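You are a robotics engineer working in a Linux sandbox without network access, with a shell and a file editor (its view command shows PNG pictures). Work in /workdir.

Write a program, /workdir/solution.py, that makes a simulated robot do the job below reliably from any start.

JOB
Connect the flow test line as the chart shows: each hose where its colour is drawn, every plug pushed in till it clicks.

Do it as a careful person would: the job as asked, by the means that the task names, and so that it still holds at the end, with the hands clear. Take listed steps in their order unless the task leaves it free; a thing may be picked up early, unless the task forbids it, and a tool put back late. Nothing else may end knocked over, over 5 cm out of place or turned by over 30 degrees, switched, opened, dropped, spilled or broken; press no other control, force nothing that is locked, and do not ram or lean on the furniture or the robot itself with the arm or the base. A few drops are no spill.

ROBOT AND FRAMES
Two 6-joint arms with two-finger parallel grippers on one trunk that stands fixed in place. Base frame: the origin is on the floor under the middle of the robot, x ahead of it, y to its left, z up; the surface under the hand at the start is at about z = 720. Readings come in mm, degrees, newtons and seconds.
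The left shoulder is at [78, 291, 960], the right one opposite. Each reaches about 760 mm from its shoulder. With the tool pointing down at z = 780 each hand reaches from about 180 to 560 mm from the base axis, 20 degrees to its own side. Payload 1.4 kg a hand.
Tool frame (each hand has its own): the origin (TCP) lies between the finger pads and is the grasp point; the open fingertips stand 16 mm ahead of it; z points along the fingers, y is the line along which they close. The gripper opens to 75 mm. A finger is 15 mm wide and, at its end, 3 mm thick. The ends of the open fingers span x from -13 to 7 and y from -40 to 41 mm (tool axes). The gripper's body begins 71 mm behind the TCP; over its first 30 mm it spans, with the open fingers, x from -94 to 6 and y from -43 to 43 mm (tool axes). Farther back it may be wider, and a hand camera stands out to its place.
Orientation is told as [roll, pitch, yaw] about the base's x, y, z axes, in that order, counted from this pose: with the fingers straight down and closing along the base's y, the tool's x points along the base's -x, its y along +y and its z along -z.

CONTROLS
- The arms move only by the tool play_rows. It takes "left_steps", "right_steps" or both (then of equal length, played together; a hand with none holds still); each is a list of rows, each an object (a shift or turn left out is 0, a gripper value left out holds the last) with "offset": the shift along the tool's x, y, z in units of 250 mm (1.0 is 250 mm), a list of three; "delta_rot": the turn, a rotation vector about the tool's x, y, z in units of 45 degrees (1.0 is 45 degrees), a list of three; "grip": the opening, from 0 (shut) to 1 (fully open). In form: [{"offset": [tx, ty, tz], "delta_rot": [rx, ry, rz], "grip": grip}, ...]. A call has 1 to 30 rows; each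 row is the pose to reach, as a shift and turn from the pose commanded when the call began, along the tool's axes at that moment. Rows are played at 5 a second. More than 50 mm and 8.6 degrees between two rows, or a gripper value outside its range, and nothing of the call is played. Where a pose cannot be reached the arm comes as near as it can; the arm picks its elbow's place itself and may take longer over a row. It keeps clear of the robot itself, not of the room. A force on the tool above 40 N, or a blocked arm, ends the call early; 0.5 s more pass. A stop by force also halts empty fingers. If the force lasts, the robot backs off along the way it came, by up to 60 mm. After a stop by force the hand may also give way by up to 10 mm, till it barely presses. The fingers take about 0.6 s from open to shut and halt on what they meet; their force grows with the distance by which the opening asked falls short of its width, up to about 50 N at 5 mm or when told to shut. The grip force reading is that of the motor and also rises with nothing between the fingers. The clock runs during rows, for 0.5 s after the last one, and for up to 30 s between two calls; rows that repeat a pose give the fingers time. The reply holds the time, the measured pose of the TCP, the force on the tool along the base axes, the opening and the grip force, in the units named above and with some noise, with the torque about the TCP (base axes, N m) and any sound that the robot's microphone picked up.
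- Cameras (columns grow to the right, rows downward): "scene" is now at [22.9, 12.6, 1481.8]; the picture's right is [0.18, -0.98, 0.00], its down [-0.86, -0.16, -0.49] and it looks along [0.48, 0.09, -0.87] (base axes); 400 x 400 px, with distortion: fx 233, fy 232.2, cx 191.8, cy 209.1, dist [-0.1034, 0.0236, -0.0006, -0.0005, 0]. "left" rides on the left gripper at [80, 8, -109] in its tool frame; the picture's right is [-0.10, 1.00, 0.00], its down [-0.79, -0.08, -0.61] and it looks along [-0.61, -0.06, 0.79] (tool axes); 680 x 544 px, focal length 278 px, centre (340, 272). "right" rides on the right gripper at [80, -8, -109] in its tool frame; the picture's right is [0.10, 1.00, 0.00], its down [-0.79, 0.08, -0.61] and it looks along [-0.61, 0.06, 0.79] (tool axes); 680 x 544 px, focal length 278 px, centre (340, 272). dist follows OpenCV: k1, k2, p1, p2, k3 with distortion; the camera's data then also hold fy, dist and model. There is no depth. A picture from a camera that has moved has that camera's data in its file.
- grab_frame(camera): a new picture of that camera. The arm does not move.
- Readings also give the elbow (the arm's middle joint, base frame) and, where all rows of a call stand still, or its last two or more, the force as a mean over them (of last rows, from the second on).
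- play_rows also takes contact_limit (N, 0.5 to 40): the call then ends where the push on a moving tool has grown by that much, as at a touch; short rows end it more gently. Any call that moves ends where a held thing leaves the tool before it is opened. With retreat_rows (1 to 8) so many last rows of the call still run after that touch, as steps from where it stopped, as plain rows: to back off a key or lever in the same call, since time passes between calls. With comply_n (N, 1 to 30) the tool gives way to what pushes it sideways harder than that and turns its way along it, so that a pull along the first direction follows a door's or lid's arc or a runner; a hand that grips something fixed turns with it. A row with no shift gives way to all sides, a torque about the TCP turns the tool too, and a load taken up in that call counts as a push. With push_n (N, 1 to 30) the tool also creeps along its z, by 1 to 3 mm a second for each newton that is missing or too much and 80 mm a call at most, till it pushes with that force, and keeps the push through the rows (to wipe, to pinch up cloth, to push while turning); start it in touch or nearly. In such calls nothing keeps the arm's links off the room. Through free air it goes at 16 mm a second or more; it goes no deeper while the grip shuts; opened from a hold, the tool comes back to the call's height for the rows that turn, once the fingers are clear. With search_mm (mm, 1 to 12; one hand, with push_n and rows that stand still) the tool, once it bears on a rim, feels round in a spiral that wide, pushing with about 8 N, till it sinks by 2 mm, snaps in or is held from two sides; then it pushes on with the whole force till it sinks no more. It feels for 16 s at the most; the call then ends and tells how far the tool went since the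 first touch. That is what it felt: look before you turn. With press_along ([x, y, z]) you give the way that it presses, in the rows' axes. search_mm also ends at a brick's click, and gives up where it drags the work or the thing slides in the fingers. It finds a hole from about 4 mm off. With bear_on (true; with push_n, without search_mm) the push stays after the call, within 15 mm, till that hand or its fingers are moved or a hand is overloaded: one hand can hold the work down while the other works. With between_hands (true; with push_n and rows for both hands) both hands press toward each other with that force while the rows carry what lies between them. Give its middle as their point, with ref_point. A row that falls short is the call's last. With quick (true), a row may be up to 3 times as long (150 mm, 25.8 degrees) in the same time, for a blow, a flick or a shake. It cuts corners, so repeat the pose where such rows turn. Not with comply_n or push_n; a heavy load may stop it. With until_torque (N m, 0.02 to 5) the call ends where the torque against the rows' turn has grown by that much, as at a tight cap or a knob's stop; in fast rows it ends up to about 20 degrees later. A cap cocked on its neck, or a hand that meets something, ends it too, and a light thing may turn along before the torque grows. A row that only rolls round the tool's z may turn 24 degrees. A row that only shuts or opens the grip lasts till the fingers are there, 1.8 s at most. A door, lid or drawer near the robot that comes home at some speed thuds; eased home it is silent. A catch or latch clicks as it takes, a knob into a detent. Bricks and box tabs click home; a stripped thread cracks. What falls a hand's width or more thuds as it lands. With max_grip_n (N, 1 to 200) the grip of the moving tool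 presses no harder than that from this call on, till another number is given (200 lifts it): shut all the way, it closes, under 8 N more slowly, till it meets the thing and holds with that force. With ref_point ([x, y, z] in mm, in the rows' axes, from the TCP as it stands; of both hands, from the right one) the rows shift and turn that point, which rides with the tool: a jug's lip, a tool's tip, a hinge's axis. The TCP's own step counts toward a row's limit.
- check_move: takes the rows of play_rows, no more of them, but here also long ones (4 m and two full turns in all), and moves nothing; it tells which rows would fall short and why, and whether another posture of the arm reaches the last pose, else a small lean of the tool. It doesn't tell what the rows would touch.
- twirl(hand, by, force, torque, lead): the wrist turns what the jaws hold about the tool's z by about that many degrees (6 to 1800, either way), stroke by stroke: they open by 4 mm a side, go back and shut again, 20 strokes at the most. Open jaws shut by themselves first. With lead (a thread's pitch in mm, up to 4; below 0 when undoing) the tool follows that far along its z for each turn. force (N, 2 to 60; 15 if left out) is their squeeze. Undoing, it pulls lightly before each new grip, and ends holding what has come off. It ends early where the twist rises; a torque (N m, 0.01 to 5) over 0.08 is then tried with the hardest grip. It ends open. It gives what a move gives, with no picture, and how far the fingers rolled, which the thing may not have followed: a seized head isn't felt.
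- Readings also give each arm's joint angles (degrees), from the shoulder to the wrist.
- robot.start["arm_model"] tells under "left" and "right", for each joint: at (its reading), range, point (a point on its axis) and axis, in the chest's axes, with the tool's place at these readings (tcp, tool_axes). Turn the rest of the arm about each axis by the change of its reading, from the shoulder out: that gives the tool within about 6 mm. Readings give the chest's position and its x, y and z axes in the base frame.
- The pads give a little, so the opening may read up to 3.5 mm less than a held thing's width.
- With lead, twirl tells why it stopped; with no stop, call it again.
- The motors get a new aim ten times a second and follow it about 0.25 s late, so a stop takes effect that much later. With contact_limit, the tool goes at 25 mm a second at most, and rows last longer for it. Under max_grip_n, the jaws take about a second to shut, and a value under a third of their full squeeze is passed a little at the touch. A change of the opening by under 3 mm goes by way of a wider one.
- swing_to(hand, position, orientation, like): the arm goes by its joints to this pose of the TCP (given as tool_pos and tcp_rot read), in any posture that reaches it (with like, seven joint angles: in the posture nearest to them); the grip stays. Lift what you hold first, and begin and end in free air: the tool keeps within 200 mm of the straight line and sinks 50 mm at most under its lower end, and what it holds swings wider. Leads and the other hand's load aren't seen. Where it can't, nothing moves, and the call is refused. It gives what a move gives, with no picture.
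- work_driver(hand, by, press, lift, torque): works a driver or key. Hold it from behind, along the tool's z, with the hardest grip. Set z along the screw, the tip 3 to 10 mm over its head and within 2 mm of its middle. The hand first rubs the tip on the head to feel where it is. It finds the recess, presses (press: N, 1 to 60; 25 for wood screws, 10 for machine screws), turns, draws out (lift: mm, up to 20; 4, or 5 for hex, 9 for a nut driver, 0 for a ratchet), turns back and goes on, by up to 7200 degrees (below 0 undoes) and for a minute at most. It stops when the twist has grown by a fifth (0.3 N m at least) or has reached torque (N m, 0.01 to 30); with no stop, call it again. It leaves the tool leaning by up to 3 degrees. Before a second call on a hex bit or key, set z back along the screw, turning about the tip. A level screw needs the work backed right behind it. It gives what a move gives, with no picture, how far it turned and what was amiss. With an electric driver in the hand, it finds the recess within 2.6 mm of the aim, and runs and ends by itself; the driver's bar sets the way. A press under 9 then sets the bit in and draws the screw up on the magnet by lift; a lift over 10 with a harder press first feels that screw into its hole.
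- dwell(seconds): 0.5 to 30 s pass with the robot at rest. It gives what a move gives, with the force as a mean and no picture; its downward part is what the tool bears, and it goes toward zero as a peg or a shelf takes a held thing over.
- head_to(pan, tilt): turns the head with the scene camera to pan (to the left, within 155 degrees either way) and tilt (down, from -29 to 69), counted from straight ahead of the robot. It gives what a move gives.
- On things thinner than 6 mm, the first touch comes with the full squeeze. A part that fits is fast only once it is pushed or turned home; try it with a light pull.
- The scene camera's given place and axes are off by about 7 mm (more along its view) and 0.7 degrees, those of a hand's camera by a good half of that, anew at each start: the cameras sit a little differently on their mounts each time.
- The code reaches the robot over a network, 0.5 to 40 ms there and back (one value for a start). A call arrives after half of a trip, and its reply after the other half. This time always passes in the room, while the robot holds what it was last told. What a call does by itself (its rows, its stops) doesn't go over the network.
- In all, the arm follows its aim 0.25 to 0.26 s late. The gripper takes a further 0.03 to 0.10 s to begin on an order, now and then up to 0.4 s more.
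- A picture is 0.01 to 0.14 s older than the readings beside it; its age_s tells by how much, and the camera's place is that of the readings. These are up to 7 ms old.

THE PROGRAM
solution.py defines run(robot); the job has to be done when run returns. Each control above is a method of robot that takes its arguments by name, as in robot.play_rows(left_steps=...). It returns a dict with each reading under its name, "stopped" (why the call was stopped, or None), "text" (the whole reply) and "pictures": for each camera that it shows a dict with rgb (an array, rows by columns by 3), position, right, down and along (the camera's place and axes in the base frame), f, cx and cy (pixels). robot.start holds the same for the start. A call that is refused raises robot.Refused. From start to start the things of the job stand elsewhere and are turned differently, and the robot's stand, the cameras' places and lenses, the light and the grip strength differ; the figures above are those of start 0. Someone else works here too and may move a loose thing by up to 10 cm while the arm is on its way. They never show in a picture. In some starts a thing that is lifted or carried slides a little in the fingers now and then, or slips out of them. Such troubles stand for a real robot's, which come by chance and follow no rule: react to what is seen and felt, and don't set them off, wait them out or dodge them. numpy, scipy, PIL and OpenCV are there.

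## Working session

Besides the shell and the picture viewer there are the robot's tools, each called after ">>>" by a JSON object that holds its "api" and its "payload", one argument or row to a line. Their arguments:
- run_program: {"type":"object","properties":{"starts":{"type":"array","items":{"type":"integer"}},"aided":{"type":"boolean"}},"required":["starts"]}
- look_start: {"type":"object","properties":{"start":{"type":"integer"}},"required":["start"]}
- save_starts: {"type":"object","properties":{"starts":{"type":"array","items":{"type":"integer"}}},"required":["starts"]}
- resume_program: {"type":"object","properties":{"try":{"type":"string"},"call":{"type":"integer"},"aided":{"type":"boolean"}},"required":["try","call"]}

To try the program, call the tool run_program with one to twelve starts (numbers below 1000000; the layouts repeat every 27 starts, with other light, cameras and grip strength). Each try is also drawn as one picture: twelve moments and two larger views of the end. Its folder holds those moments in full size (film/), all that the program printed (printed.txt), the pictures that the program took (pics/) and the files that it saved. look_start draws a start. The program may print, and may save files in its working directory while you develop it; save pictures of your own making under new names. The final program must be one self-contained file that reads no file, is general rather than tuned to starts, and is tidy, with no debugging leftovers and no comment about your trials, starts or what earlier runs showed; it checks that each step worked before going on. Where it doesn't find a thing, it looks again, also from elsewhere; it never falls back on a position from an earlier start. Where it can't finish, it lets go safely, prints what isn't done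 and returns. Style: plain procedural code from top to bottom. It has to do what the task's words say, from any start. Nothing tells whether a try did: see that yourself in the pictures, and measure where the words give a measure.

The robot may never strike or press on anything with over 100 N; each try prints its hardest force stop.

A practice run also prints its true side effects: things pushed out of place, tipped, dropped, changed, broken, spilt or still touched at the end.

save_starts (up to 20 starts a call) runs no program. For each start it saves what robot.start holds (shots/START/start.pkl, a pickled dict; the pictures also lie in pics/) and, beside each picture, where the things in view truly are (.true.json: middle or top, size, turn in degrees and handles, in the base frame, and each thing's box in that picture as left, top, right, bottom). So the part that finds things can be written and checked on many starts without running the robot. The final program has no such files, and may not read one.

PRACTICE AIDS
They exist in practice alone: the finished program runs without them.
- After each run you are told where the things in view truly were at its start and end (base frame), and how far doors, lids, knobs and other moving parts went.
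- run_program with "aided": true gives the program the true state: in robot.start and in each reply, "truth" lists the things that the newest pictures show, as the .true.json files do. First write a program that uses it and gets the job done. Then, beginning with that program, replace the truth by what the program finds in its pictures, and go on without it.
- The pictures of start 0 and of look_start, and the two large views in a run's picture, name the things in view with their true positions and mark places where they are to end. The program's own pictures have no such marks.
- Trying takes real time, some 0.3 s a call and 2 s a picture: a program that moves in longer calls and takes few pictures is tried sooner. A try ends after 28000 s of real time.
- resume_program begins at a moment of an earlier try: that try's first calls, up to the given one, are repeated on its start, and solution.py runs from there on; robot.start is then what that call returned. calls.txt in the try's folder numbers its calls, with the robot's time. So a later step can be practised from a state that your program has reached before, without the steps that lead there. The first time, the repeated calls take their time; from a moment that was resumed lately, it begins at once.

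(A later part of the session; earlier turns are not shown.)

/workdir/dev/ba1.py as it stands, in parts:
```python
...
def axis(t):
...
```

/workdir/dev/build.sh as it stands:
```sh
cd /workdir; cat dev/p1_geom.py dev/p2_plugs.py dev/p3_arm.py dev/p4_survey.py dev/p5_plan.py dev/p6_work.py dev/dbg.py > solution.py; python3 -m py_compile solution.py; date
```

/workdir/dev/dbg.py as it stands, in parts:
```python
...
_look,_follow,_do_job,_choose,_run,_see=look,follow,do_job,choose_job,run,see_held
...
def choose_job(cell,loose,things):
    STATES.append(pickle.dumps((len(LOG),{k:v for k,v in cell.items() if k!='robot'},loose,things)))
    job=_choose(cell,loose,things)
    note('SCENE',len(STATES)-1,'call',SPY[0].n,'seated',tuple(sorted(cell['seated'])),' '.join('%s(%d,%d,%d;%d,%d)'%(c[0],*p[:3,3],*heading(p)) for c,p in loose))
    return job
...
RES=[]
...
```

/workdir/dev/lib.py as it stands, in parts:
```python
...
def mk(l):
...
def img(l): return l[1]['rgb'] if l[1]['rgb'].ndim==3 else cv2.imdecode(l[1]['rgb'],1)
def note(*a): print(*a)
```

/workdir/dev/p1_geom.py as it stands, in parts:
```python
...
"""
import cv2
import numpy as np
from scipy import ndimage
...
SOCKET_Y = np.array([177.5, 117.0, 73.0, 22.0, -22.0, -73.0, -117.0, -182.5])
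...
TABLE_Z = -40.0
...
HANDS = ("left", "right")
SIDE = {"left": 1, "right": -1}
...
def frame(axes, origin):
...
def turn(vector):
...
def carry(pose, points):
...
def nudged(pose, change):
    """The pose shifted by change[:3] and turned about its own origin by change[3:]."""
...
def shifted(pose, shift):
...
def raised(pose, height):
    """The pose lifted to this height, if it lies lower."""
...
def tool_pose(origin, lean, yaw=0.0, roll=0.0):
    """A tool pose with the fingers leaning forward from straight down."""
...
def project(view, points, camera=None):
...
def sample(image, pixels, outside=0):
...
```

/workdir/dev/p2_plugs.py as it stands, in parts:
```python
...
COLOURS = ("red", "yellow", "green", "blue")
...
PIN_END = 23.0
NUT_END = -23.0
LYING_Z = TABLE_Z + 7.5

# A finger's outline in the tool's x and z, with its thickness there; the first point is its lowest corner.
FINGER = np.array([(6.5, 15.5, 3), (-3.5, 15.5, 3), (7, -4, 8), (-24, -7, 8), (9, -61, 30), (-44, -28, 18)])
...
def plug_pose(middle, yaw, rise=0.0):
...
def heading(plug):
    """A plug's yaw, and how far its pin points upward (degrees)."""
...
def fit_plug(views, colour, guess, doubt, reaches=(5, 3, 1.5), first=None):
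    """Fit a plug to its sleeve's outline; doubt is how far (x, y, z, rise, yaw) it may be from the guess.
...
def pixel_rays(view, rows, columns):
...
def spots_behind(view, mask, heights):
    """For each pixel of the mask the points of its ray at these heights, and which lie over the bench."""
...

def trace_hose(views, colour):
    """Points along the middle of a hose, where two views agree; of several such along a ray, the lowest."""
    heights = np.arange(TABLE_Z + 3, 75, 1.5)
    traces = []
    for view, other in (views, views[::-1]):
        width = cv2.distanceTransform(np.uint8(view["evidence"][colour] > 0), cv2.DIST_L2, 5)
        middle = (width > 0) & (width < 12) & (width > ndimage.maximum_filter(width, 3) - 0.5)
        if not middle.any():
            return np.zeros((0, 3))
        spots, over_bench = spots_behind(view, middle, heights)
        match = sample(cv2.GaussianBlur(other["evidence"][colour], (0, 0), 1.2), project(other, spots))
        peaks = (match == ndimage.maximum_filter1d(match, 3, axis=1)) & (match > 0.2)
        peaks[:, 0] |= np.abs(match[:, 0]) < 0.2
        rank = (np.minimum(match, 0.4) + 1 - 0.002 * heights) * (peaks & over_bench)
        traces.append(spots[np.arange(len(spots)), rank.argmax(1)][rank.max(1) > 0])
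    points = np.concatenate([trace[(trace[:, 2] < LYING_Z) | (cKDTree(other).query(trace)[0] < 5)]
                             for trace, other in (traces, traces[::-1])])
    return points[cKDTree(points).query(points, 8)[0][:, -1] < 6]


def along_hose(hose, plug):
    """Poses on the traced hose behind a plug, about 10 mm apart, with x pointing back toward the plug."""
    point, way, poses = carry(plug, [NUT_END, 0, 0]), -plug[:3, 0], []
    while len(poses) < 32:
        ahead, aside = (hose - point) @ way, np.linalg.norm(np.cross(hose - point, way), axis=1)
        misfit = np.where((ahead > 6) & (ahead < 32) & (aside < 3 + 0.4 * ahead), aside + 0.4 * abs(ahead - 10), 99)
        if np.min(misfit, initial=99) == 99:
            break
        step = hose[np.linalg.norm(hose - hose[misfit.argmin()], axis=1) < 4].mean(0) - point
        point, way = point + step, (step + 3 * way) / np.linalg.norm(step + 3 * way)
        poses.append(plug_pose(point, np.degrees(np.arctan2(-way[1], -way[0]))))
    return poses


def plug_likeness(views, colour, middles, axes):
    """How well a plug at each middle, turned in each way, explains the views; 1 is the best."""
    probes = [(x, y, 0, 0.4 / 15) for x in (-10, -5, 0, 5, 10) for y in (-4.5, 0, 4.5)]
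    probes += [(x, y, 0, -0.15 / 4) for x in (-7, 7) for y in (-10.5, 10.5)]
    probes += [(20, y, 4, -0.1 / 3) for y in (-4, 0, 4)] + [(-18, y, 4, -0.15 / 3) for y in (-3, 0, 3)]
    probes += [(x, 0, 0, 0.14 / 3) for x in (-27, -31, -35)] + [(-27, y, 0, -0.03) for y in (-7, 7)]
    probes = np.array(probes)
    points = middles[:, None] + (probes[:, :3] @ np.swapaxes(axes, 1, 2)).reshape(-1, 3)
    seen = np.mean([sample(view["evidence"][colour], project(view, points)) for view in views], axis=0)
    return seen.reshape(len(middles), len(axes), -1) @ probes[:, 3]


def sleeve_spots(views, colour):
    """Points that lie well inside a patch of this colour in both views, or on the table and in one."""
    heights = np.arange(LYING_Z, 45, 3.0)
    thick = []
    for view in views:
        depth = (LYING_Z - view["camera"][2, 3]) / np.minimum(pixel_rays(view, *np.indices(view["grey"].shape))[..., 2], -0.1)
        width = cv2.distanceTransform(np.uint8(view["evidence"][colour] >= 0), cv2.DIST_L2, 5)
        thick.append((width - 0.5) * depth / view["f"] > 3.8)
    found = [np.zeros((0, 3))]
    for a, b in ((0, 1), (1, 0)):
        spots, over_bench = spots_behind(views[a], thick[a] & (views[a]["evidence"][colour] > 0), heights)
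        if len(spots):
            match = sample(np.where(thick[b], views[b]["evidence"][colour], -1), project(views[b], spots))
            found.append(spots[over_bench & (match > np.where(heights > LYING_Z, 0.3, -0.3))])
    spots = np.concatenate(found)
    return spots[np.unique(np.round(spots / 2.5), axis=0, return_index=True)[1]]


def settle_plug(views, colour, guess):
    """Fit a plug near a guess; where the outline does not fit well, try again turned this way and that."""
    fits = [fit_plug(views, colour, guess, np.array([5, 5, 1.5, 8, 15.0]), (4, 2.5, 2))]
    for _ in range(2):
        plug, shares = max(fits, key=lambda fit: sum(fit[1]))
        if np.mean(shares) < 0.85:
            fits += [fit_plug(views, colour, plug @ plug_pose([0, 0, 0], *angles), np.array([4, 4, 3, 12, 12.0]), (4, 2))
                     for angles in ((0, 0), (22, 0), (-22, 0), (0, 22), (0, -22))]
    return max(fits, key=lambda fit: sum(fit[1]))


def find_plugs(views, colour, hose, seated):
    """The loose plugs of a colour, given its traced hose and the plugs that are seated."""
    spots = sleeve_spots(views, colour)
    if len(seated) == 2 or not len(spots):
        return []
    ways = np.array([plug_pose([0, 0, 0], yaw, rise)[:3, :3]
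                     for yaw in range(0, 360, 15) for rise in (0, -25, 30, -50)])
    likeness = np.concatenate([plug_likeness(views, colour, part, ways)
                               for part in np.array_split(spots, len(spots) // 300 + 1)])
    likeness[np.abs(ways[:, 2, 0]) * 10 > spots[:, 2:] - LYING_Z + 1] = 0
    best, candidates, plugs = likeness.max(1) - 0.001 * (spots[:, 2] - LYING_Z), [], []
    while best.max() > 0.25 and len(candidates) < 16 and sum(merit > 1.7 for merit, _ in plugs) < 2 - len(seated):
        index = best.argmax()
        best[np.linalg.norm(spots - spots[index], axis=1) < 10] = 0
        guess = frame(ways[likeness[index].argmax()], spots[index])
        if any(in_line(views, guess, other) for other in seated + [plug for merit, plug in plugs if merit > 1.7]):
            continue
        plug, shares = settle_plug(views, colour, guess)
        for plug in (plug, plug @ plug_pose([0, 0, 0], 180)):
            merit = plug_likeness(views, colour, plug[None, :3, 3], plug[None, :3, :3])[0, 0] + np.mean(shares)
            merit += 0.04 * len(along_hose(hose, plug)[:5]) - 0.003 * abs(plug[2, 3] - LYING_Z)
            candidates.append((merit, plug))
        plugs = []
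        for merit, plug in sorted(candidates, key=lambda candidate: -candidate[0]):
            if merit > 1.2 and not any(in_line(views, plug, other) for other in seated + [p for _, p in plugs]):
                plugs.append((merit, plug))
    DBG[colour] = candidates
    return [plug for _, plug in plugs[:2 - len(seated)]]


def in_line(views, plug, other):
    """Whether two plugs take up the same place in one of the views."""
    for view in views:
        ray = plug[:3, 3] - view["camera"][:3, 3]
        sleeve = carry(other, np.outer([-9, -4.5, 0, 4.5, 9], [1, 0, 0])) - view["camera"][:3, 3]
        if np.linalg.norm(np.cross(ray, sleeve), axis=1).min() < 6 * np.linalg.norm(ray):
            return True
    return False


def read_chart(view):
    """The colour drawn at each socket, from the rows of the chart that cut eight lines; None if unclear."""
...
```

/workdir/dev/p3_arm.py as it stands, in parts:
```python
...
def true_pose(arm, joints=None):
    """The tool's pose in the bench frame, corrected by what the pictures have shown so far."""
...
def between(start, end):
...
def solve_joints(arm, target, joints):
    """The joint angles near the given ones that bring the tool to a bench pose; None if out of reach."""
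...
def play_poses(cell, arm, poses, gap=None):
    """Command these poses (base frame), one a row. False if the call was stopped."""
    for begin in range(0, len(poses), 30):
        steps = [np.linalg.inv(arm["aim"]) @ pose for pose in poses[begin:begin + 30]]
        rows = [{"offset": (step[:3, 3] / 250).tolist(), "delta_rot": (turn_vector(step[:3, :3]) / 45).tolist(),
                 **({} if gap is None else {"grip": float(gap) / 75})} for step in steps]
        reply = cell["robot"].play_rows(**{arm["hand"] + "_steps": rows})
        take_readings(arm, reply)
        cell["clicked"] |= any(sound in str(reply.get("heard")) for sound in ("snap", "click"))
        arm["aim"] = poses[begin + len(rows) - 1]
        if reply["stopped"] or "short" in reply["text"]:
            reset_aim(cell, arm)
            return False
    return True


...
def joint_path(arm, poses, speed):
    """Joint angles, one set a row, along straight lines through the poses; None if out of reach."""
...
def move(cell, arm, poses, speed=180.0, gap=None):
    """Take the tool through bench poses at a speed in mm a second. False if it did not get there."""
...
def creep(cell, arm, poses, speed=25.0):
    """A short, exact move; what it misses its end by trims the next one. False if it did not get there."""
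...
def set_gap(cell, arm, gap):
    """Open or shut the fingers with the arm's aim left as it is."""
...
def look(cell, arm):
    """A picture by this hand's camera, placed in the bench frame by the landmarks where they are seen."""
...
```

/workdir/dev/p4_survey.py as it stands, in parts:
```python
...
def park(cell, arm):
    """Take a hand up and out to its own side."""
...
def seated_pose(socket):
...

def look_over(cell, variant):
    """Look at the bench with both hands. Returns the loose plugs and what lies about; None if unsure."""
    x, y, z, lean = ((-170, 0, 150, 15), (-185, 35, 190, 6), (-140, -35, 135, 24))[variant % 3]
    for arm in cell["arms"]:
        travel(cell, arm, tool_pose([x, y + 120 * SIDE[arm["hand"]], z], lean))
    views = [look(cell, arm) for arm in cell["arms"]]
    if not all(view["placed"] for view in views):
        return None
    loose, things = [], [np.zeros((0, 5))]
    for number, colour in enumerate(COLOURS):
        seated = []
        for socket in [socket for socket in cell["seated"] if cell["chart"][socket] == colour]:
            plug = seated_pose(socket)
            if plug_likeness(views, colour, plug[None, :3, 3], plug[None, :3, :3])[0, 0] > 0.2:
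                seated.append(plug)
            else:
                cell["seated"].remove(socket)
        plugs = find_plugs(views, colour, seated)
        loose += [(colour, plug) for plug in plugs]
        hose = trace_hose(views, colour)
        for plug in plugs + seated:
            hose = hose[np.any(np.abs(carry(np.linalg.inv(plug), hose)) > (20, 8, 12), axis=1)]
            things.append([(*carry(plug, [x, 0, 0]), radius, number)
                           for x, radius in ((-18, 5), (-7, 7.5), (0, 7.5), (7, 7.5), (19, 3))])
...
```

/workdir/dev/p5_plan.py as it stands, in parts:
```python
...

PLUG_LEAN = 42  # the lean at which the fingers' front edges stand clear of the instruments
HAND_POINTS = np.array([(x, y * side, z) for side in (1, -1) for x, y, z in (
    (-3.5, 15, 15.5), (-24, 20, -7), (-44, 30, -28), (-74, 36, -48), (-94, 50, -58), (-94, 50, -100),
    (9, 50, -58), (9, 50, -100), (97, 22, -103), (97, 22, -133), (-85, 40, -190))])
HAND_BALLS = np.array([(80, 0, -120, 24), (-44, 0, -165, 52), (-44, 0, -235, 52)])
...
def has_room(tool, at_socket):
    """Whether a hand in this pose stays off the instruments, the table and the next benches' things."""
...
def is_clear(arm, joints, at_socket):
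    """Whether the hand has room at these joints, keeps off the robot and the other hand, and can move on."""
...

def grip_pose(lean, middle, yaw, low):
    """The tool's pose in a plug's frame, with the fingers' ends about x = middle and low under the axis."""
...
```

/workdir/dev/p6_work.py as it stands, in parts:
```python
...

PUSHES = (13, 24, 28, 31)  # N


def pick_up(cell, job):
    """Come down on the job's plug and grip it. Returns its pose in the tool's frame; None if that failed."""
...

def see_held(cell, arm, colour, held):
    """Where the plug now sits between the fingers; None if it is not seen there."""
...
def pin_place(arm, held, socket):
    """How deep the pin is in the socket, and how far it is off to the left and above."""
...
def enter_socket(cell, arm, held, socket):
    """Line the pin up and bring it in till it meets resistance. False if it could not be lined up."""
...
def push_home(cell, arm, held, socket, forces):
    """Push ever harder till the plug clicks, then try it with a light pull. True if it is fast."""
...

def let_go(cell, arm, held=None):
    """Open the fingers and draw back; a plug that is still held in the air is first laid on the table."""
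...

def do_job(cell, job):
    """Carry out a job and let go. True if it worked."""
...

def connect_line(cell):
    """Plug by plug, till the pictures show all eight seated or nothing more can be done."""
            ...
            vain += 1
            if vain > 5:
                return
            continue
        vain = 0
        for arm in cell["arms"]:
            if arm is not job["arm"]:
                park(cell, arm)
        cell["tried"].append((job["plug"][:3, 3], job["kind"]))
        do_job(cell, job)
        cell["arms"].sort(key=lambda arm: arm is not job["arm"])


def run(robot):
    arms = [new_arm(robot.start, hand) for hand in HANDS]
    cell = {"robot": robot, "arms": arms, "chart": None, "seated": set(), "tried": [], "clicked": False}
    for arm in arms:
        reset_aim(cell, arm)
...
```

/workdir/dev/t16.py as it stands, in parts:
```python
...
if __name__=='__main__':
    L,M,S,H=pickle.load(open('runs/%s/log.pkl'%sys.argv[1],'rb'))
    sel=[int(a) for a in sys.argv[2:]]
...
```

```bash
cd /workdir; cat > dev/t21.py <<'E'
exec(open('/workdir/dev/lib.py').read())
np.set_printoptions(precision=2)
CH=('red','yellow','blue','red','yellow','blue','green','green'); R={c:[] for c in COLOURS}; E={c:[] for c in COLOURS}
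for f in [f for a in sys.argv[1:] for f in sorted(glob.glob('runs/%s*'%a))]:
    L,M,S,H=pickle.load(open(f+'/log.pkl','rb'))
    g=[t for t in sum([l[5] for l in L],[]) if t['name']=='guard sleeve'][0]['centre']; o=np.array([g[0]-31,g[1]-302.5,760])
    for s in range(len(S)):
        n=pickle.loads(S[s])[0]; LL=[l for l in L[n-3:n] if l[0]=='look_over'] if f[5:8]>'012' else L[n-2:n]; V=[mk(l) for l in LL]
        for k,c in enumerate(CH):
            T=[t['centre']-o for l in LL for t in l[5] if t['name']==c+' hose plug' and np.linalg.norm(t['centre']-o-seated_pose(k)[:3,3])<6]
            P=seated_pose(k); pts=carry(P,[[(x,y,2) for x in (-8,-4,0,4) for y in (-4,0,4)]]); e=np.mean([sample(v['evidence'][c],project(v,pts)) for v in V])
            if T:
                F,sh=fit_plug(V,c,P,np.array([4,1,1,3,4.]),(5,2.5,1.5)); R[c].append((e,F[0,3],F[0,3]-T[0][0],np.mean(sh)))
            else: E[c].append(e)
for c in COLOURS: print(c,len(R[c]),np.percentile(R[c],(0,5,50,100),axis=0).T.round(2).tolist(),'empty',np.percentile(E[c],(50,95,100)))
E
python3 dev/t21.py 011 012
```

```text
red 101 [[0.67, 0.83, 1.0, 1.0], [-14.24, -13.98, -13.37, -12.41], [-2.24, -1.93, -0.89, 0.41], [0.78, 0.83, 0.9, 0.98]] empty [-0.67 -0.58 -0.58]
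yellow 56 [[0.42, 0.43, 0.68, 0.71], [-18.17, -17.86, -13.47, -12.56], [-2.17, -1.87, -0.73, 0.88], [0.38, 0.43, 0.92, 0.99]] empty [-0.8  -0.75 -0.47]
green 112 [[0.5, 0.9, 1.0, 1.0], [-14.3, -13.98, -12.9, -12.18], [-1.84, -1.29, -0.57, 0.82], [0.48, 0.83, 0.93, 1.0]] empty [-0.67 -0.61 -0.6 ]
blue 70 [[0.5, 0.5, 0.5, 1.0], [-14.78, -14.56, -13.92, -12.78], [-2.72, -2.4, -1.37, 0.22], [0.32, 0.34, 0.53, 0.86]] empty [-0.35 -0.32 -0.31]
```

```bash
cd /workdir/dev; python3 - <<'E'
p=open('p2_plugs.py').read()
i=p.index('def trace_hose'); j=p.index('def along_hose')
p=p[:i]+'''def trace_hose(views, colour):
    """Points along the middle of a hose, where the views agree; of several such along a ray, the lowest."""
    heights = np.arange(TABLE_Z + 3, 75, 1.5)
    blurred = [cv2.GaussianBlur(view["evidence"][colour], (0, 0), 1.2) for view in views]
    traces = []
    for view in views:
        width = cv2.distanceTransform(np.uint8(view["evidence"][colour] > 0), cv2.DIST_L2, 5)
        middle = (width > 0) & (width < 12) & (width > ndimage.maximum_filter(width, 3) - 0.5)
        if middle.any():
            spots, over_bench = spots_behind(view, middle, heights)
            match = sum(sample(image, project(other, spots)) for other, image in zip(views, blurred) if other is not view)
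            peaks = (match == ndimage.maximum_filter1d(match, 3, axis=1)) & (match > 0.3)
            peaks[:, 0] |= np.abs(match[:, 0]) < 0.05
            rank = (np.minimum(match, len(views) - 1.6) + 1 - 0.002 * heights) * (peaks & over_bench)
            traces.append(spots[np.arange(len(spots)), rank.argmax(1)][rank.max(1) > 0])
    points = np.concatenate(traces + [np.zeros((0, 3))])
    seen_by = sum(cKDTree(trace).query(points)[0] < 5 for trace in traces)
    points = points[(seen_by > 1) | (points[:, 2] < LYING_Z)]
    return points[cKDTree(points).query(points, 6)[0][:, -1] < 6]


'''+p[j:]
i=p.index('    thick = []'); j=p.index('    spots = np.concatenate(found)')
p=p[:i]+'''    cores, found = [], [np.zeros((0, 3))]
    for view in views:
        drop = np.maximum(-pixel_rays(view, *np.indices(view["grey"].shape))[..., 2], 0.1)
        width = cv2.distanceTransform(np.uint8(view["evidence"][colour] >= 0), cv2.DIST_L2, 5)
        thick = (width - 0.5) * (view["camera"][2, 3] - LYING_Z) / drop / view["f"] > 3.8
        cores.append(np.where(thick, view["evidence"][colour], -1))
    for view, core in zip(views, cores):
        spots, over_bench = spots_behind(view, core > 0, heights)
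        if len(spots):
            match = sum(sample(image, project(other, spots)) for other, image in zip(views, cores))
            found.append(spots[over_bench & (match > np.where(heights > LYING_Z, 1.3, 0.7))])
'''+p[j:]
p=p.replace('of this colour in both views, or on the table and in one','of this colour in two views, or on the table and in one')
p=p.replace('''    seen = np.mean([sample(view["evidence"][colour], project(view, points)) for view in views], axis=0)
''','''    seen = sum(sample(view["evidence"][colour], project(view, points)) for view in views)
    seen /= np.maximum(sum(1 - sample(view["hidden"], project(view, middles[:, None]), 1) for view in views), 2)
''')
p=p.replace('''    """Whether two plugs take up the same place in one of the views."""
    for view in views:
''','''    """Whether two plugs take up the same place in all of the views but one."""
    apart = 0
    for view in views:
''').replace('''        if np.linalg.norm(np.cross(ray, sleeve), axis=1).min() < 6 * np.linalg.norm(ray):
            return True
    return False''','''        apart += np.linalg.norm(np.cross(ray, sleeve), axis=1).min() > 7 * np.linalg.norm(ray)
    return apart < 2''')
p=p.replace('if np.mean(shares) < 0.85:','if np.mean(sorted(shares)[-2:]) < 0.88:').replace('[0, 0] + np.mean(shares)\n            merit += 0.04','[0, 0]\n            merit += np.mean(sorted(shares)[-2:])\n            merit += 0.04')
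open('p2_plugs.py','w').write(p)

p=open('p3_arm.py').read()
p=p.replace('''        cell["clicked"] |= any(sound in str(reply.get("heard")) for sound in ("snap", "click"))
''','''        cell["clicked"] |= any(sound in str(reply.get("heard")) for sound in ("snap", "click"))
        cell["popped"] |= "pop" in str(reply.get("heard"))
''')
open('p3_arm.py','w').write(p)

p=open('p4_survey.py').read()
i=p.index('def look_over')
p=p[:i]+'''def check_seated(cell, views):
    """Strike off the sockets that are seen empty and, after a pop, those whose plug stands out."""
    sleeve = [[(x, y, 2) for x in (-8, -4, 0, 4) for y in (-4, 0, 4)]]
    for socket in sorted(cell["seated"]):
        plug, colour = seated_pose(socket), cell["chart"][socket]
        empty = np.mean([sample(view["evidence"][colour], project(view, carry(plug, sleeve))) for view in views]) < -0.1
        if empty or cell["popped"] and fit_plug(views, colour, plug, np.array([4, 1, 1, 3, 4.0]))[0][0, 3] < SEATED_X:
            cell["seated"].remove(socket)
    cell["popped"] = False


def look_over(cell, variant):
    """Look at the bench from three places. Returns the hoses' loose ends and what lies about; None if unsure.

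    An end is a plug with poses along its hose; where the plug is hidden, it is put where the hose is last seen.
    What lies about is a table of points: x, y, z, radius and the number of the colour."""
    x, y, z, lean = ((-170, 0, 150, 15), (-185, 35, 190, 6), (-140, -35, 135, 24))[variant % 3]
    travel(cell, cell["arms"][0], tool_pose([-75, 25 - y, 125], 3))
    views = [look(cell, cell["arms"][0])]
    for arm in cell["arms"]:
        travel(cell, arm, tool_pose([x, y + 120 * SIDE[arm["hand"]], z], lean))
        views.append(look(cell, arm))
    views = [view for view in views if view["placed"]]
    if len(views) < 2:
        return None
    check_seated(cell, views)
    ends, things = [], []
    for number, colour in enumerate(COLOURS):
        hose = trace_hose(views, colour)
        seated = [seated_pose(socket) for socket in cell["seated"] if cell["chart"][socket] == colour]
        loose = find_plugs(views, colour, hose, seated)
        ends += [{"colour": colour, "plug": plug, "hose": along_hose(hose, plug), "seen": True} for plug in loose]
        walk = along_hose(hose, *loose, *seated)[::-1] if len(loose + seated) == 1 else []
        if len(walk) > 10:
            walk = [pose @ plug_pose([0, 0, 0], 180) for pose in walk[:-8]]
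            ends.append({"colour": colour, "plug": walk[0] @ plug_pose([25, 0, 0], 0), "hose": walk, "seen": False})
        for plug in loose + seated:
            hose = hose[np.any(np.abs(carry(np.linalg.inv(plug), hose)) > (20, 8, 12), axis=1)]
            things.append([(*carry(plug, [x, 0, 0]), radius, number) for x, radius in PLUG_BALLS])
        things.append(np.column_stack([hose, np.full((len(hose), 2), (HOSE_RADIUS, number))]))
    return ends, np.concatenate(things)
'''
open('p4_survey.py','w').write(p)
p=open('p2_plugs.py').read()
p=p.replace('LYING_Z = TABLE_Z + 7.5\n','''PLUG_BALLS = ((-18, 5), (-7, 7.5), (0, 7.5), (7, 7.5), (19, 3.5))  # x and radius
LYING_Z = TABLE_Z + 7.5
SEATED_X = -15.5  # a latched plug's middle is nearer to the instrument than this
HOSE_RADIUS = 3.0
''')
open('p2_plugs.py','w').write(p)

p=open('p5_plan.py').read()
i=p.index('def grip_pose')
p=p[:i]+'''def meets_seated(cell, tool, gap):
    """Whether the fingers would meet a seated plug or the start of its hose."""
    points = [(x, SOCKET_Y[socket], 0) for socket in cell["seated"] for x in (-8, -20, -32, -42)]
    x, y, z = carry(np.linalg.inv(tool), np.reshape(points, (-1, 3))).T
    front = np.interp(z, (-58, -28, -7, 15.5), (-94, -44, -24, -3.5))
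    thickness = np.interp(z, (-58, -28, -7, 15.5), (30, 18, 8, 3))
    return np.any((z < 22) & (x < 14) & (x > front - 5) & (np.abs(y) < gap / 2 + thickness + 6))


def grip_pose(lean, middle, yaw, low):
    """The tool's pose in a plug's frame, with the fingers' ends about x = middle and low under the axis."""
    tool = tool_pose((middle, 0, -low) - turn([0, 0, yaw])[:, 0] * 5, lean, yaw)
    return shifted(tool, -tool[:3, :3] @ (FINGER[0, 0], 0, FINGER[0, 1]))


def things_about(things, colour, hold):
    """The places (in the frame of a hold on a plug or hose) and radii of the other things near it."""
    x, y, z = carry(np.linalg.inv(plug_pose(hold[:3, 3], heading(hold)[0])), things[:, :3]).T
    along, *across = carry(np.linalg.inv(hold), things[:, :3]).T
    own = (things[:, 4] == COLOURS.index(colour)) & (np.hypot(*across) < np.clip(0.4 * np.abs(along), 4, 25))
    return np.column_stack([x, y, z, things[:, 3]])[~own & (np.hypot(x, y) < 130)]


def finger_room(about, middle, low):
    """For fingers at x = middle: the cost of what they may pinch, their opening and their shift aside."""
    x, y, z, radius = about[(np.abs(about[:, 0] - middle) < 8 + about[:, 3] / 2) & (about[:, 2] < 13)].T
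    cost, faces = 0.0, []
    for side in (1, -1):
        near = (y * side > 4) & (z + radius > -low - 3)
        faces.append(np.clip(np.min(y[near] * side - radius[near] - 5, initial=99), 9.5, 14))
        weights = np.clip((z + radius + low) / 2, 0.5, 5)
        cost += np.max(weights[near] * np.clip((15 - y[near] * side) / 4, 0, 1), initial=0) + (14 - faces[-1]) / 9
    return cost, faces[0] + faces[1], (faces[0] - faces[1]) / 2


def ways_past(about, hold):
    """The shifts from a hold to where it can be come at and lifted past overhanging hoses, with their costs."""
    ways = []
    for dx in (20, 0, -20, -40):
        for dy in (0, 18, -18, 36, -36):
            x, y, z = (about[:, :3] - (dx, dy, 0)).T
            over_plug = (z > 5) & (x > -18) & (x < 29) & (np.abs(y) < np.where(x < 8, 20, 12))
            over_hose = (z > 1) & (x > -70) & (x <= -18) & (np.abs(y) < 8)
            cost = min(over_plug.sum(), 4) + 4 * np.any(about[over_plug, 3] > HOSE_RADIUS)
            cost += 0.15 * min(over_hose.sum(), 4) + np.hypot(dx, dy) / 30
            ways.append((cost, turn([0, 0, heading(hold)[0]]) @ (dx, dy, 0)))
    return sorted(ways, key=lambda way: way[0])[:4]


def way_in(job):
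    """The poses down to the grasp: high, hovering, just over the hold beside it and above it, and at it."""
    grasp = job["hold"] @ shifted(job["grip"], [0, job["aside"], 0])
    entry = shifted(grasp, job["entry"])
    hover = shifted(entry, [0, 0, 38])
    return [raised(hover, job["height"] + 25), hover, shifted(entry, [0, 0, 16]), shifted(grasp, [0, 0, 16]), grasp]


def way_out(job, tool, held):
    """The poses that take a held plug out from under other hoses, up and over to its spot; a hose is just drawn."""
    slid = shifted(tool, job["entry"] + (0, 0, 4))
    end = job["spot"] @ np.linalg.inv(held)
    if job["task"] == "draw":
        return [shifted(tool, [0, 0, 4]), end]
    above = shifted(end, [-20 if job["task"] == "connect" else 0, 0, 0])
    return [slid, raised(slid, job["height"]), raised(above, job["height"]), end]


def can_go(job, poses):
    path = joint_path(job["arm"], poses, 200)
    return path is not None and all(is_clear(job["arm"], joints, job["task"] == "press") for joints in path)


def can_finish(job):
    """Whether the arm can go on from the grasp to the end of the job."""
    if job["task"] == "press":
        return True
    poses = way_in(job)
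    poses += way_out(job, poses[-1], np.linalg.inv(job["grip"]))
    last = shifted(seated_pose(job["socket"]), [8, 0, 0]) @ job["grip"] if job["task"] == "connect" else poses[-1]
    joints = solve_joints(job["arm"], last, job["arm"]["joints"])
    return joints is not None and is_clear(job["arm"], joints, job["task"] == "connect") and can_go(job, poses)


def sockets_of(cell, colour):
    return [socket for socket, drawn in enumerate(cell["chart"]) if drawn == colour]


def turn_costs(cell, ends):
    """For each hose, how badly taking it next buries the loose plugs; a hose that is begun comes first."""
    def burial(colour, plug):
        places, (x, y) = SOCKET_Y[sockets_of(cell, colour)], plug[:2, 3]
        covered = abs(y - places.mean()) < np.interp(x, (-160, -60), (40, np.ptp(places) / 2 + 25))
        return covered * np.interp(x, (-190, -170, -90, -50), (0, 1, 1.5, 4))

    colours, costs = sorted({end["colour"] for end in ends}), {}
    for order in itertools.permutations(colours) if colours else ():
        total = sum(burial(colour, end["plug"]) for end in ends for colour in order[:order.index(end["colour"])])
        costs[order[0]] = min(total, costs.get(order[0], total))
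    return {colour: -8 if cell["seated"] & set(sockets_of(cell, colour)) else cost - min(costs.values())
            for colour, cost in costs.items()}


def socket_cost(ends, end, socket):
    """How awkward it is, for the plug at the hose's other end too, to take this one to the socket."""
    (x, y), goal = end["plug"][:2, 3], SOCKET_Y[socket]
    cost = abs(y - goal) / 300
    for other_x, other_y in [other["plug"][:2, 3] for other in ends if other["colour"] == end["colour"] and other is not end]:
        cost += max(np.hypot(other_x, other_y - goal) - 230, 0) / 60 + np.clip(other_x - x, -30, 30) / 60
        cost += 0.7 * ((other_y - y) * (other_y - goal) < 0) + 0.7 * (abs(other_y - goal) < 25)
    return cost


def spot_costs(cell, things, end, places, yaws):
    """How hard it would be to take up this end's plug at each of these places (x, y) and yaws."""
    foreign = things[:, 4] != COLOURS.index(end["colour"])
    apart = np.linalg.norm(things[:, :3] - end["plug"][:3, 3], axis=1)
    others = things[foreign | (things[:, 3] > HOSE_RADIUS) & (apart > 20) | (things[:, 2] > -22) & (apart > 50)]
    ways = np.column_stack([np.cos(np.radians(yaws)), np.sin(np.radians(yaws))])
    room = np.min([cKDTree(others[:, :2]).query(places + ways * x)[0] for x in (-20, -5, 15)], axis=0)
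    way = np.linalg.norm(places - end["plug"][:2, 3], axis=1)
    nearest = max(350 + cell["arms"][0]["error"][0], -150)
    costs = np.maximum(30 - room, 0) / 10 + way / 120 + np.maximum(25 - way, 0) / 20
    costs += np.abs(places - np.clip(places, (nearest, -180), (-85, 180))).sum(1) / 15 + np.abs(yaws) / 50
    for socket in cell["seated"] & set(sockets_of(cell, end["colour"])):
        costs += np.maximum(np.abs(places[:, 1] - SOCKET_Y[socket]) - 130, 0) / 20
    return costs


def spots_to_lay(cell, things, end):
    """Poses to lay a plug down in, with their costs."""
    places = np.mgrid[-155:-60:15, -180:181:15].reshape(2, -1).T
    spots = []
    for yaw in (0, 25, -25, 55, -55, 80, -80):
        costs = spot_costs(cell, things, end, places, np.full(len(places), yaw))
        spots += [(costs[k], plug_pose([*places[k], LYING_Z + 2], yaw)) for k in np.argsort(costs)[:7:3]]
    return spots


def spots_to_draw(cell, things, end, index):
    """Poses to draw this point of the hose to, so that the plug trails to a better place, with their costs."""
    hold, plug = end["hose"][index], end["plug"][:2, 3]
    goals = hold[:2, 3] + np.mgrid[-90:91:15, -90:91:15].reshape(2, -1).T
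    chord, lengths = plug - hold[:2, 3], np.linalg.norm(plug - goals, axis=1) + 1e-6
    yaws = np.degrees(np.arctan2(*(plug - goals).T[::-1]))
    turns = (yaws - np.degrees(np.arctan2(*chord[::-1])) + 180) % 360 - 180
    costs = spot_costs(cell, things, end, goals + (plug - goals) * np.linalg.norm(chord) / lengths[:, None], yaws)
    costs += 99 * (lengths < np.linalg.norm(chord) + 25) + np.abs(turns) / 60
    for socket in cell["seated"] & set(sockets_of(cell, end["colour"])):
        costs += 99 * (np.linalg.norm(goals - (-35, SOCKET_Y[socket]), axis=1) > 250 - 10 * index)
    standing = cKDTree(things[(things[:, 4] != COLOURS.index(end["colour"])) | (things[:, 3] > HOSE_RADIUS), :2])
    for share in np.linspace(0.2, 1, 5):
        costs += 0.8 * (standing.query(goals * share + hold[:2, 3] * (1 - share))[0] < 12) * (1.4 - share)
    return [(costs[k], plug_pose([*goals[k], hold[2, 3] + 4], heading(hold)[0] + turns[k]))
            for k in np.argsort(costs)[:7:3] if costs[k] < 99]


def jobs_for(cell, ends, things, end):
    """What can be done with a loose end, each way with its cost.

    The tasks: connect its plug; press it home, where it sticks in its socket; lay it down somewhere better;
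    or draw it there by its hose."""
    plug, options = end["plug"], []
    for socket in set(sockets_of(cell, end["colour"])) - cell["seated"] if end["seen"] else ():
        task = "press" if np.linalg.norm(plug[:3, 3] - seated_pose(socket)[:3, 3]) < 10 else "connect"
        spots = [(socket_cost(ends, end, socket) - 9 * (task == "press"), shifted(seated_pose(socket), [-26, 0, 25]))]
        options += [(task, socket, plug, spots, (lean, -1, 0, 5), (lean - 42) / 7) for lean in (42, 49)]
    if end["seen"]:
        spots = spots_to_lay(cell, things, end)
        options += [("lay", None, plug, spots, (lean, middle, yaw, 2.5), 4.5 + abs(lean - 15) / 40 + abs(middle) / 15)
                    for lean in (15, 35, -10) for middle in (0, 7, -7, -18) for yaw in (0, 180)]
    for index, hold in list(enumerate(end["hose"]))[1:12]:
        spots, low = spots_to_draw(cell, things, end, index), min(hold[2, 3] - TABLE_Z, 6)
        options += [("draw", None, hold, spots, (lean, 0, yaw, low), 4.5 + abs(lean - 15) / 40 + abs(index - 4) / 8)
                    for lean in (15, 30, 0, -15) for yaw in (0, 180)]
    tried = [job for job in cell["tried"] if job["colour"] == end["colour"]
             and np.linalg.norm(job["plug"][:3, 3] - plug[:3, 3]) < 20]
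    jobs, last = [], None
    for task, socket, hold, spots, grip, cost in options:
        if hold is not last:
            last, about = hold, things_about(things, end["colour"], hold)
            ways = ways_past(about, hold)
        crowding, gap, aside = finger_room(about, grip[1], grip[3])
        job = {"task": task, "socket": socket, "colour": end["colour"], "plug": plug, "hold": hold,
               "grip": grip_pose(*grip), "gap": gap, "aside": aside}
        cost += crowding + abs(heading(hold @ plug_pose([0, 0, 0], grip[2]))[0]) / 120
        for other in [other for other in tried if other["task"] == task]:
            cost += 2.4 if np.linalg.norm(between(other["hold"] @ other["grip"], hold @ job["grip"])) < 12 else 1.2
        if has_room(hold @ job["grip"], task == "press") and not meets_seated(cell, hold @ job["grip"], gap):
            for way_cost, entry in [(0, np.zeros(3))] if task == "press" else ways:
                jobs += [{**job, "arm": arm, "entry": entry, "spots": spots, "cost": cost + way_cost}
                         for arm in cell["arms"]]
    return jobs


def choose_job(cell, ends, things):
    """The cheapest job that an arm can do now; None if there is none."""
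    heights = np.sort(things[np.abs(things[:, 1]) < 230, 2])
    height = np.clip(np.max(heights[:-10], initial=0) + 32, 35, 100)
    turns, choices = turn_costs(cell, ends), []
    for job in [job for end in ends for job in jobs_for(cell, ends, things, end)]:
        job["height"] = height
        for cost, spot in job["spots"]:
            own_side = SIDE[job["arm"]["hand"]] * ((job["hold"][1, 3] + 2 * spot[1, 3]) / 3 - job["arm"]["error"][1])
            choices.append((turns[job["colour"]] + job["cost"] + cost - own_side / 600, job, spot))
    for cost, job, spot in sorted(choices, key=lambda choice: choice[0]):
        if "in reach" not in job:
            job["in reach"] = not meets_seated(cell, way_in(job)[2], job["gap"]) and can_go(job, way_in(job))
        if job["in reach"] and can_finish({**job, "spot": spot}):
            return {**job, "spot": spot, "total": cost}
    return None
'''
p=p.replace("PLUG_LEAN = 42  # the lean at which the fingers' front edges stand clear of the instruments\n","")
open('p5_plan.py','w').write(p)
p=open('p1_geom.py').read()
p=p.replace('import cv2\n','import itertools\n\nimport cv2\n')
open('p1_geom.py','w').write(p)

p=open('p6_work.py').read()
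i=p.index('def pick_up'); j=p.index('def see_held')
p=p[:i]+'''def check_hold(cell, job):
    """From just above it, see that the job's plug or hose is still there, and place a plug more exactly."""
    view, colour = look(cell, job["arm"]), job["colour"]
    if job["task"] == "draw":
        strip = carry(job["hold"], [[(x, y, 0) for x in (-5, 0, 5) for y in range(-7, 8)]])
        return sample(view["evidence"][colour], project(view, strip)).max() >= 0
    plug, shares = fit_plug([view], colour, job["hold"], np.array([2, 3, 0.7, 2, 5]) * (1 if view["placed"] else 2))
    note("hover", shares, between(job["hold"], plug))
    if shares[0] > 0.45:
        job["hold"] = plug
    sleeve = carry(job["hold"], [[(x, y, 2) for x in (-8, 0, 8) for y in (-4, 0, 4)]])
    return np.mean(sample(view["evidence"][colour], project(view, sleeve))) > -0.15 or shares[0] > 0.7


def pick_up(cell, job):
    """Come down on the job's hold and grip it. Returns its pose in the tool's frame; None if that failed."""
    arm = job["arm"]
    if not (move(cell, arm, way_in(job)[:2], gap=job["gap"]) and check_hold(cell, job)):
        return None
    poses = way_in(job)
    for stage in (poses[2:4], poses[4:]):
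        if not creep(cell, arm, stage, 45):
            return None
        if np.linalg.norm(between(true_pose(arm), stage[-1])[:3]) > 2:
            creep(cell, arm, stage[-1:])
        note("down", between(true_pose(arm), stage[-1]))
        if np.linalg.norm(between(true_pose(arm), stage[-1])[:3]) > 10:
            return None
    set_gap(cell, arm, 0)
    note("gap", arm["gap"])
    if not (arm["gap"] > EMPTY_GAP if job["socket"] is None else 12 < arm["gap"] < 15.5):
        return None
    held = np.linalg.inv(true_pose(arm)) @ job["hold"]
    return frame(job["grip"][:3, :3].T, held[:3, 3] * (1, 0, 1))


def carry_over(cell, job, held):
    """Take what is held to the job's spot, in short legs in case a hose catches. False if it did not get there."""
    arm = job["arm"]
    poses = way_out(job, true_pose(arm), held)
    leg = poses[:1]
    for start, end in zip(poses, poses[1:]):
        count = int(np.linalg.norm(between(start, end)[:3]) / 100) + 1
        for k in range(count):
            leg.append(nudged(start, between(start, end) * (k + 1) / count))
            if not move(cell, arm, leg, 100) or arm["gap"] < EMPTY_GAP:
                return False
            leg = []
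    return True


'''+p[j:]
p=p.replace('PUSHES = (13, 24, 28, 31)  # N\n','PUSHES = (13, 24, 28, 31)  # N\nEMPTY_GAP = 2.0\n')
i=p.index('def let_go'); j=p.index('def connect_line')
p=p[:i]+'''def plug_in(cell, job, held):
    """Put the held plug in its socket and push it home, in up to three goes. True if it is fast."""
    arm, socket = job["arm"], job["socket"]
    inside, seen = job["task"] == "press", held
    for forces in (PUSHES[:2], PUSHES[:3], PUSHES):
        if not inside:
            seen = see_held(cell, arm, job["colour"], held)
        if seen is None or arm["gap"] < EMPTY_GAP:
            return False
        if (inside or enter_socket(cell, arm, seen, socket)) and push_home(cell, arm, seen, socket, forces):
            return True
        move(cell, arm, [shifted(true_pose(arm), [-30, 0, 0])], 40)
        inside = pin_place(arm, seen, socket)[0] > -2
        if not inside:
            move(cell, arm, [job["spot"] @ np.linalg.inv(seen)], 60)
    return inside and job["hold"][0, 3] > SEATED_X


def let_go(cell, arm, held=None):
    """Open the fingers and draw back; a plug that is still held in the air is first laid on the table."""
    if held is not None and (true_pose(arm) @ held)[0, 3] < -PIN_END - 2:
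        set_gap(cell, arm, 0)
        plug = true_pose(arm) @ held
        back = shifted(true_pose(arm), [min(-85 - plug[0, 3], 0), 0, 0])
        if arm["gap"] > EMPTY_GAP and move(cell, arm, [back], 50):
            move(cell, arm, [shifted(back, [0, 0, LYING_Z + 8 - plug[2, 3]])], 80)
    set_gap(cell, arm, max(arm["gap"], 25))
    move(cell, arm, [shifted(true_pose(arm), [-6, 0, 30])], 80)


def do_job(cell, job):
    """Carry out a job and let go."""
    held = pick_up(cell, job)
    worked = held is not None and (job["task"] == "press" or carry_over(cell, job, held))
    if worked and job["socket"] is not None:
        worked = plug_in(cell, job, held)
        if worked:
            cell["seated"].add(job["socket"])
    let_go(cell, job["arm"], None if worked or job["task"] == "draw" else held)
    note("RESULT", worked)


'''+p[j:]
p=p.replace('''        cell["tried"].append((job["plug"][:3, 3], job["kind"]))''','''        cell["tried"].append(job)''')
p=p.replace('''            if vain > 5:
                return
''','''            if vain > 5:
                return
            park(cell, cell["arms"][1])
''')
p=p.replace('"clicked": False}','\n            "clicked": False, "popped": False}').replace('"tried": [], \n','"tried": [],\n')
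open('p6_work.py','w').write(p)
p=open('p4_survey.py').read()
p=p.replace('''        for arm in cell["arms"]:
            travel(cell, arm, tool_pose(place, lean), 0)
            chart = read_chart(look(cell, arm))
            if chart:
                return chart
            park(cell, arm)
''','''        for _ in HANDS:
            travel(cell, cell["arms"][0], tool_pose(place, lean), 0)
            chart = read_chart(look(cell, cell["arms"][0]))
            if chart:
                return chart
            park(cell, cell["arms"][0])
            cell["arms"].reverse()
''')
open('p4_survey.py','w').write(p)

p=open('dbg.py').read()
p=p.replace('''' '.join('%s(%d,%d,%d;%d,%d)'%(c[0],*p[:3,3],*heading(p)) for c,p in loose))''','''' '.join('%s%s(%d,%d,%d;%d,%d)'%(e['colour'][0],'' if e['seen'] else '?',*e['plug'][:3,3],*heading(e['plug'])) for e in loose))''')
i=p.index('def do_job'); j=p.index('RES=[]')
p=p[:i]+'''def describe(job):
    G=job['grip']; return '%s %s %s (%d,%d,%d;%d)->%s lean %d cost %.1f/%.1f gap %d entry %d,%d h %d'%(job['arm']['hand'][0].upper(),job['task'],job['colour'],*job['hold'][:3,3],heading(job['hold'])[0],job['socket'] if job['socket'] is not None else '(%d,%d;%d)'%(*job['spot'][:2,3],heading(job['spot'])[0]),round(np.degrees(np.arcsin(-G[2,0]))),job['cost'],job['total'],job['gap'],*job['entry'][:2],job['height'])+(' flip' if G[1,1]<0 else '')
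def do_job(cell,job):
    note('JOB',describe(job)); RES.append('%s%s'%(job['colour'][0],job['task'][0].upper() if job['socket'] is None else job['socket'])); _do_job(cell,job)
'''+p[j:]
p=p.replace("def note(*a):\n","def note(*a):\n    if a[0]=='RESULT' and not a[1]: RES[-1]+='!'\n    if a[0]=='!!': RES.extend('<%s>'%w for w in ('pop','left the tool','thud','force') if w in a[2])\n    if a[0]=='  pull' and not a[1]: RES[-1]+='~'\n")
open('dbg.py','w').write(p)
E
cat > t22.py <<'E'
exec(open('/workdir/dev/lib.py').read()); d=open('/workdir/dev/dbg.py').read(); exec(d[d.index('def describe'):d.index('def do_job')])
L,M,S,H=pickle.load(open('runs/%s/log.pkl'%sys.argv[1],'rb'))
for s in map(int,sys.argv[2:]):
    n,cell,_,_=pickle.loads(S[s]); old='popped' not in cell
    if old: cell.update(tried=[],popped=False)
    V=[{'placed':False}]+[mk(l) for l in L[n-2:n]] if old else [mk(l) for l in L[n-3:n]]
    travel=lambda *a:0; look=lambda *a:V.pop(0)
    t=time.time(); ends,things=look_over(cell,0); t1=time.time(); job=choose_job(cell,ends,things)
    print(s,' '.join('%s%s(%d,%d,%d;%d,%d)%d'%(e['colour'][0],'' if e['seen'] else '?',*e['plug'][:3,3],*heading(e['plug']),len(e['hose'])) for e in ends)); print('    ',{k[0]:round(float(v),1) for k,v in turn_costs(cell,ends).items()},job and describe(job),'%.1f %.1f s'%(t1-t,time.time()-t1))
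E
cd ..; bash dev/build.sh; python3 dev/t22.py 012_start0 0 1 7 10; python3 dev/t22.py 012_start19 0 5 6 12 16 17 19; python3 dev/t22.py 012_start1 0
```

```text
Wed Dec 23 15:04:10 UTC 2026
0 r(-117,47,-32;44,-3)16 r(-102,7,-31;1,5)14 y(-95,-138,-31;18,-2)13 y(-75,-191,-31;18,-2)14 g(-92,-43,-32;4,-1)32 g(-87,-98,-32;4,-1)32 b(-97,190,-32;10,-2)11 b(-99,143,-32;11,-3)13
     {'b': 2.8, 'g': 3.9, 'r': 0.0, 'y': 2.8} L connect red (-102,7,-31;1)->3 lean 42 cost 0.0/-0.3 gap 28 entry 0,0 h 38 0.6 0.6 s
1 r(-39,75,-27;47,-25)2 y(-95,-138,-31;18,-2)12 y(-76,-191,-31;17,-3)14 g(-88,-99,-31;4,-2)32 g(-93,-43,-32;4,-1)32 b(-100,143,-32;12,-1)13 b(-97,190,-32;10,-2)12
     {'b': 4.0, 'g': 3.8, 'r': -8.0, 'y': 4.0} R connect green (-88,-99,-31;4)->6 lean 42 cost 0.0/3.8 gap 28 entry 0,0 h 44 1.2 0.4 s
7 r(-39,81,-29;51,-7)2
     {'r': -8.0} None 0.3 0.2 s
10 b?(-152,26,0;167,0)7
     {'b': -8.0} L draw blue (-108,16,-1;136)->(-123,-43;81) lean 15 cost 5.8/1.2 gap 23 entry 0,0 h 35 flip 0.9 0.1 s
0 r(-76,-27,-32;1,0)18 r(-83,57,-32;14,0)16 y(-95,-180,-32;-32,0)32 y(-66,-132,-32;-32,1)32 g(-128,-2,-32;16,-1)10 g(-118,-74,-31;9,-2)12 b(-47,130,-31;-27,-1)32 b(-18,178,-32;-30,1)32
     {'b': 0.0, 'g': 1.9, 'r': 3.8, 'y': 7.0} L connect blue (-47,130,-31;-27)->2 lean 42 cost 0.2/0.7 gap 28 entry 0,0 h 59 0.8 0.7 s
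5 y(-43,-148,-31;-32,0)20 y(-72,-199,-32;-32,0)32 b(-30,165,-31;15,-1)32
     {'b': -8.0, 'y': 0.0} R connect yellow (-72,-199,-32;-32)->4 lean 42 cost 1.2/2.8 gap 28 entry 7,-25 h 35 0.6 0.2 s
6 y(-29,-57,-31;-46,-2)32 b(-29,165,-31;15,-3)32
     {'b': -8.0, 'y': -8.0} None 0.5 0.1 s
12 y(-27,-56,-31;-44,-5)2
     {'y': -8.0} None 0.7 0.0 s
16 y(-87,-124,-32;-36,1)14 y(-138,-135,-31;-77,-6)19
     {'y': 0.0} R connect yellow (-87,-124,-32;-36)->4 lean 42 cost 1.6/1.4 gap 28 entry -32,23 h 35 0.3 0.2 s
17 y(-147,-136,-32;-79,-6)26
     {'y': -8.0} R draw yellow (-154,-66,-32;-90)->(-154,-6;-93) lean 30 cost 5.7/0.1 gap 28 entry 0,0 h 65 flip 0.2 0.1 s
19 
     {} None 0.6 0.0 s
0 r(-73,20,-32;19,0)19 r(-93,72,-32;20,0)32 y(-155,-58,-32;-2,0)7 y(-159,-117,-31;-5,-2)6 g(-76,-57,-32;10,0)32 g(-65,-112,-32;10,-1)32 b(-167,50,-31;-1,-2)7 b(-165,108,-32;0,0)7
     {'b': 4.3, 'g': 0.0, 'r': 0.0, 'y': 4.0} L connect red (-73,20,-32;19)->3 lean 42 cost 0.2/-0.2 gap 28 entry 0,0 h 35 1.1 0.5 s
```

```bash
cd /workdir; cat dev/t22.py > /tmp/a.py; cat >> /tmp/a.py <<'E'
for e in ends:
    print(e['colour'],[(*h[:3,3].astype(int).tolist(),int(heading(h)[0])) for h in e['hose'][:14]])
    J=jobs_for(cell,ends,things,e); print(len(J),[len(j['spots']) for j in J][::16])
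    for j in J[::40]:
        j['height']=35; print(j['task'],j['arm']['hand'],j['hold'][:3,3],j['cost'],meets_seated(cell,way_in(j)[2],j['gap']),can_go(j,way_in(j)),[(round(c,1),s[:3,3],can_finish({**j,'spot':s})) for c,s in j['spots'][:2]])
E
python3 /tmp/a.py 012_start19 6
```

```text
6 y(-29,-57,-31;-46,-2)32 b(-29,165,-31;15,-3)32
     {'b': -8.0, 'y': -8.0} None 0.6 0.1 s
yellow [(-53, -34, -32, -41), (-60, -26, -32, -45), (-66, -19, -33, -49), (-74, -9, -33, -48), (-81, -2, -36, -45), (-88, 3, -37, -44), (-96, 10, -37, -42), (-104, 16, -36, -39), (-111, 24, -36, -44), (-118, 31, -36, -47), (-123, 36, -37, -41), (-132, 40, -37, -29), (-141, 43, -37, -18), (-148, 42, -37, -3)]
0 []
blue [(-59, 157, -32, 14), (-69, 154, -33, 14), (-78, 152, -33, 15), (-88, 149, -34, 15), (-97, 147, -35, 14), (-106, 145, -35, 13), (-114, 142, -35, 17), (-133, 141, -36, 5), (-143, 138, -36, 14), (-154, 135, -36, 13), (-162, 131, -36, 22), (-170, 125, -36, 35), (-174, 119, -35, 48), (-178, 111, -34, 61)]
0 []
```

```bash
cd /workdir; python3 - <<'E'
p=open('dev/p5_plan.py').read()
p=p.replace('for side in (1, -1) for x, y, z in (\n','for x, y, z in (\n').replace('(-85, 40, -190))])','(-85, 40, -190)) for side in (1, -1)])')
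open('dev/p5_plan.py','w').write(p)
E
python3 dev/t22.py 012_start0 1 7 10; python3 dev/t22.py 012_start19 5 6 8 12 17 18
```

```text
1 r(-39,75,-27;47,-25)2 y(-95,-138,-31;18,-2)12 y(-76,-191,-31;17,-3)14 g(-88,-99,-31;4,-2)32 g(-93,-43,-32;4,-1)32 b(-100,143,-32;12,-1)13 b(-97,190,-32;10,-2)12
     {'b': 4.0, 'g': 3.8, 'r': -8.0, 'y': 4.0} R connect green (-88,-99,-31;4)->6 lean 42 cost 0.0/3.8 gap 28 entry 0,0 h 44 1.4 0.6 s
7 r(-39,81,-29;51,-7)2
     {'r': -8.0} None 0.4 0.3 s
10 b?(-152,26,0;167,0)7
     {'b': -8.0} L draw blue (-108,16,-1;136)->(-123,-43;81) lean 15 cost 5.8/1.2 gap 23 entry 0,0 h 35 flip 0.9 0.1 s
5 y(-43,-148,-31;-32,0)20 y(-72,-199,-32;-32,0)32 b(-30,165,-31;15,-1)32
     {'b': -8.0, 'y': 0.0} L draw blue (-88,149,-35;17)->(-133,89;38) lean 30 cost 5.7/-0.8 gap 28 entry 5,-17 h 35 0.7 0.3 s
6 y(-29,-57,-31;-46,-2)32 b(-29,165,-31;15,-3)32
     {'b': -8.0, 'y': -8.0} L draw blue (-88,149,-34;15)->(-133,89;36) lean 30 cost 5.7/-0.8 gap 28 entry 4,-17 h 35 0.7 0.2 s
8 y(-29,-57,-31;-46,-1)32 b(-25,157,-31;16,-1)18
     {'b': -8.0, 'y': -8.0} L draw blue (-66,146,-33;14)->(-126,116;21) lean 30 cost 5.4/-1.8 gap 28 entry 0,0 h 35 0.6 0.2 s
12 y(-27,-56,-31;-44,-5)2
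     {'y': -8.0} None 0.7 0.2 s
17 y(-147,-136,-32;-79,-6)26
     {'y': -8.0} R draw yellow (-154,-66,-32;-90)->(-154,-6;-93) lean 15 cost 5.4/-0.3 gap 28 entry 0,0 h 65 flip 0.2 0.1 s
18 y(-133,-154,-30;-76,-14)1
     {'y': -8.0} L connect yellow (-133,-154,-30;-76)->1 lean 42 cost 3.9/-3.3 gap 23 entry 25,47 h 65 0.3 0.1 s
```

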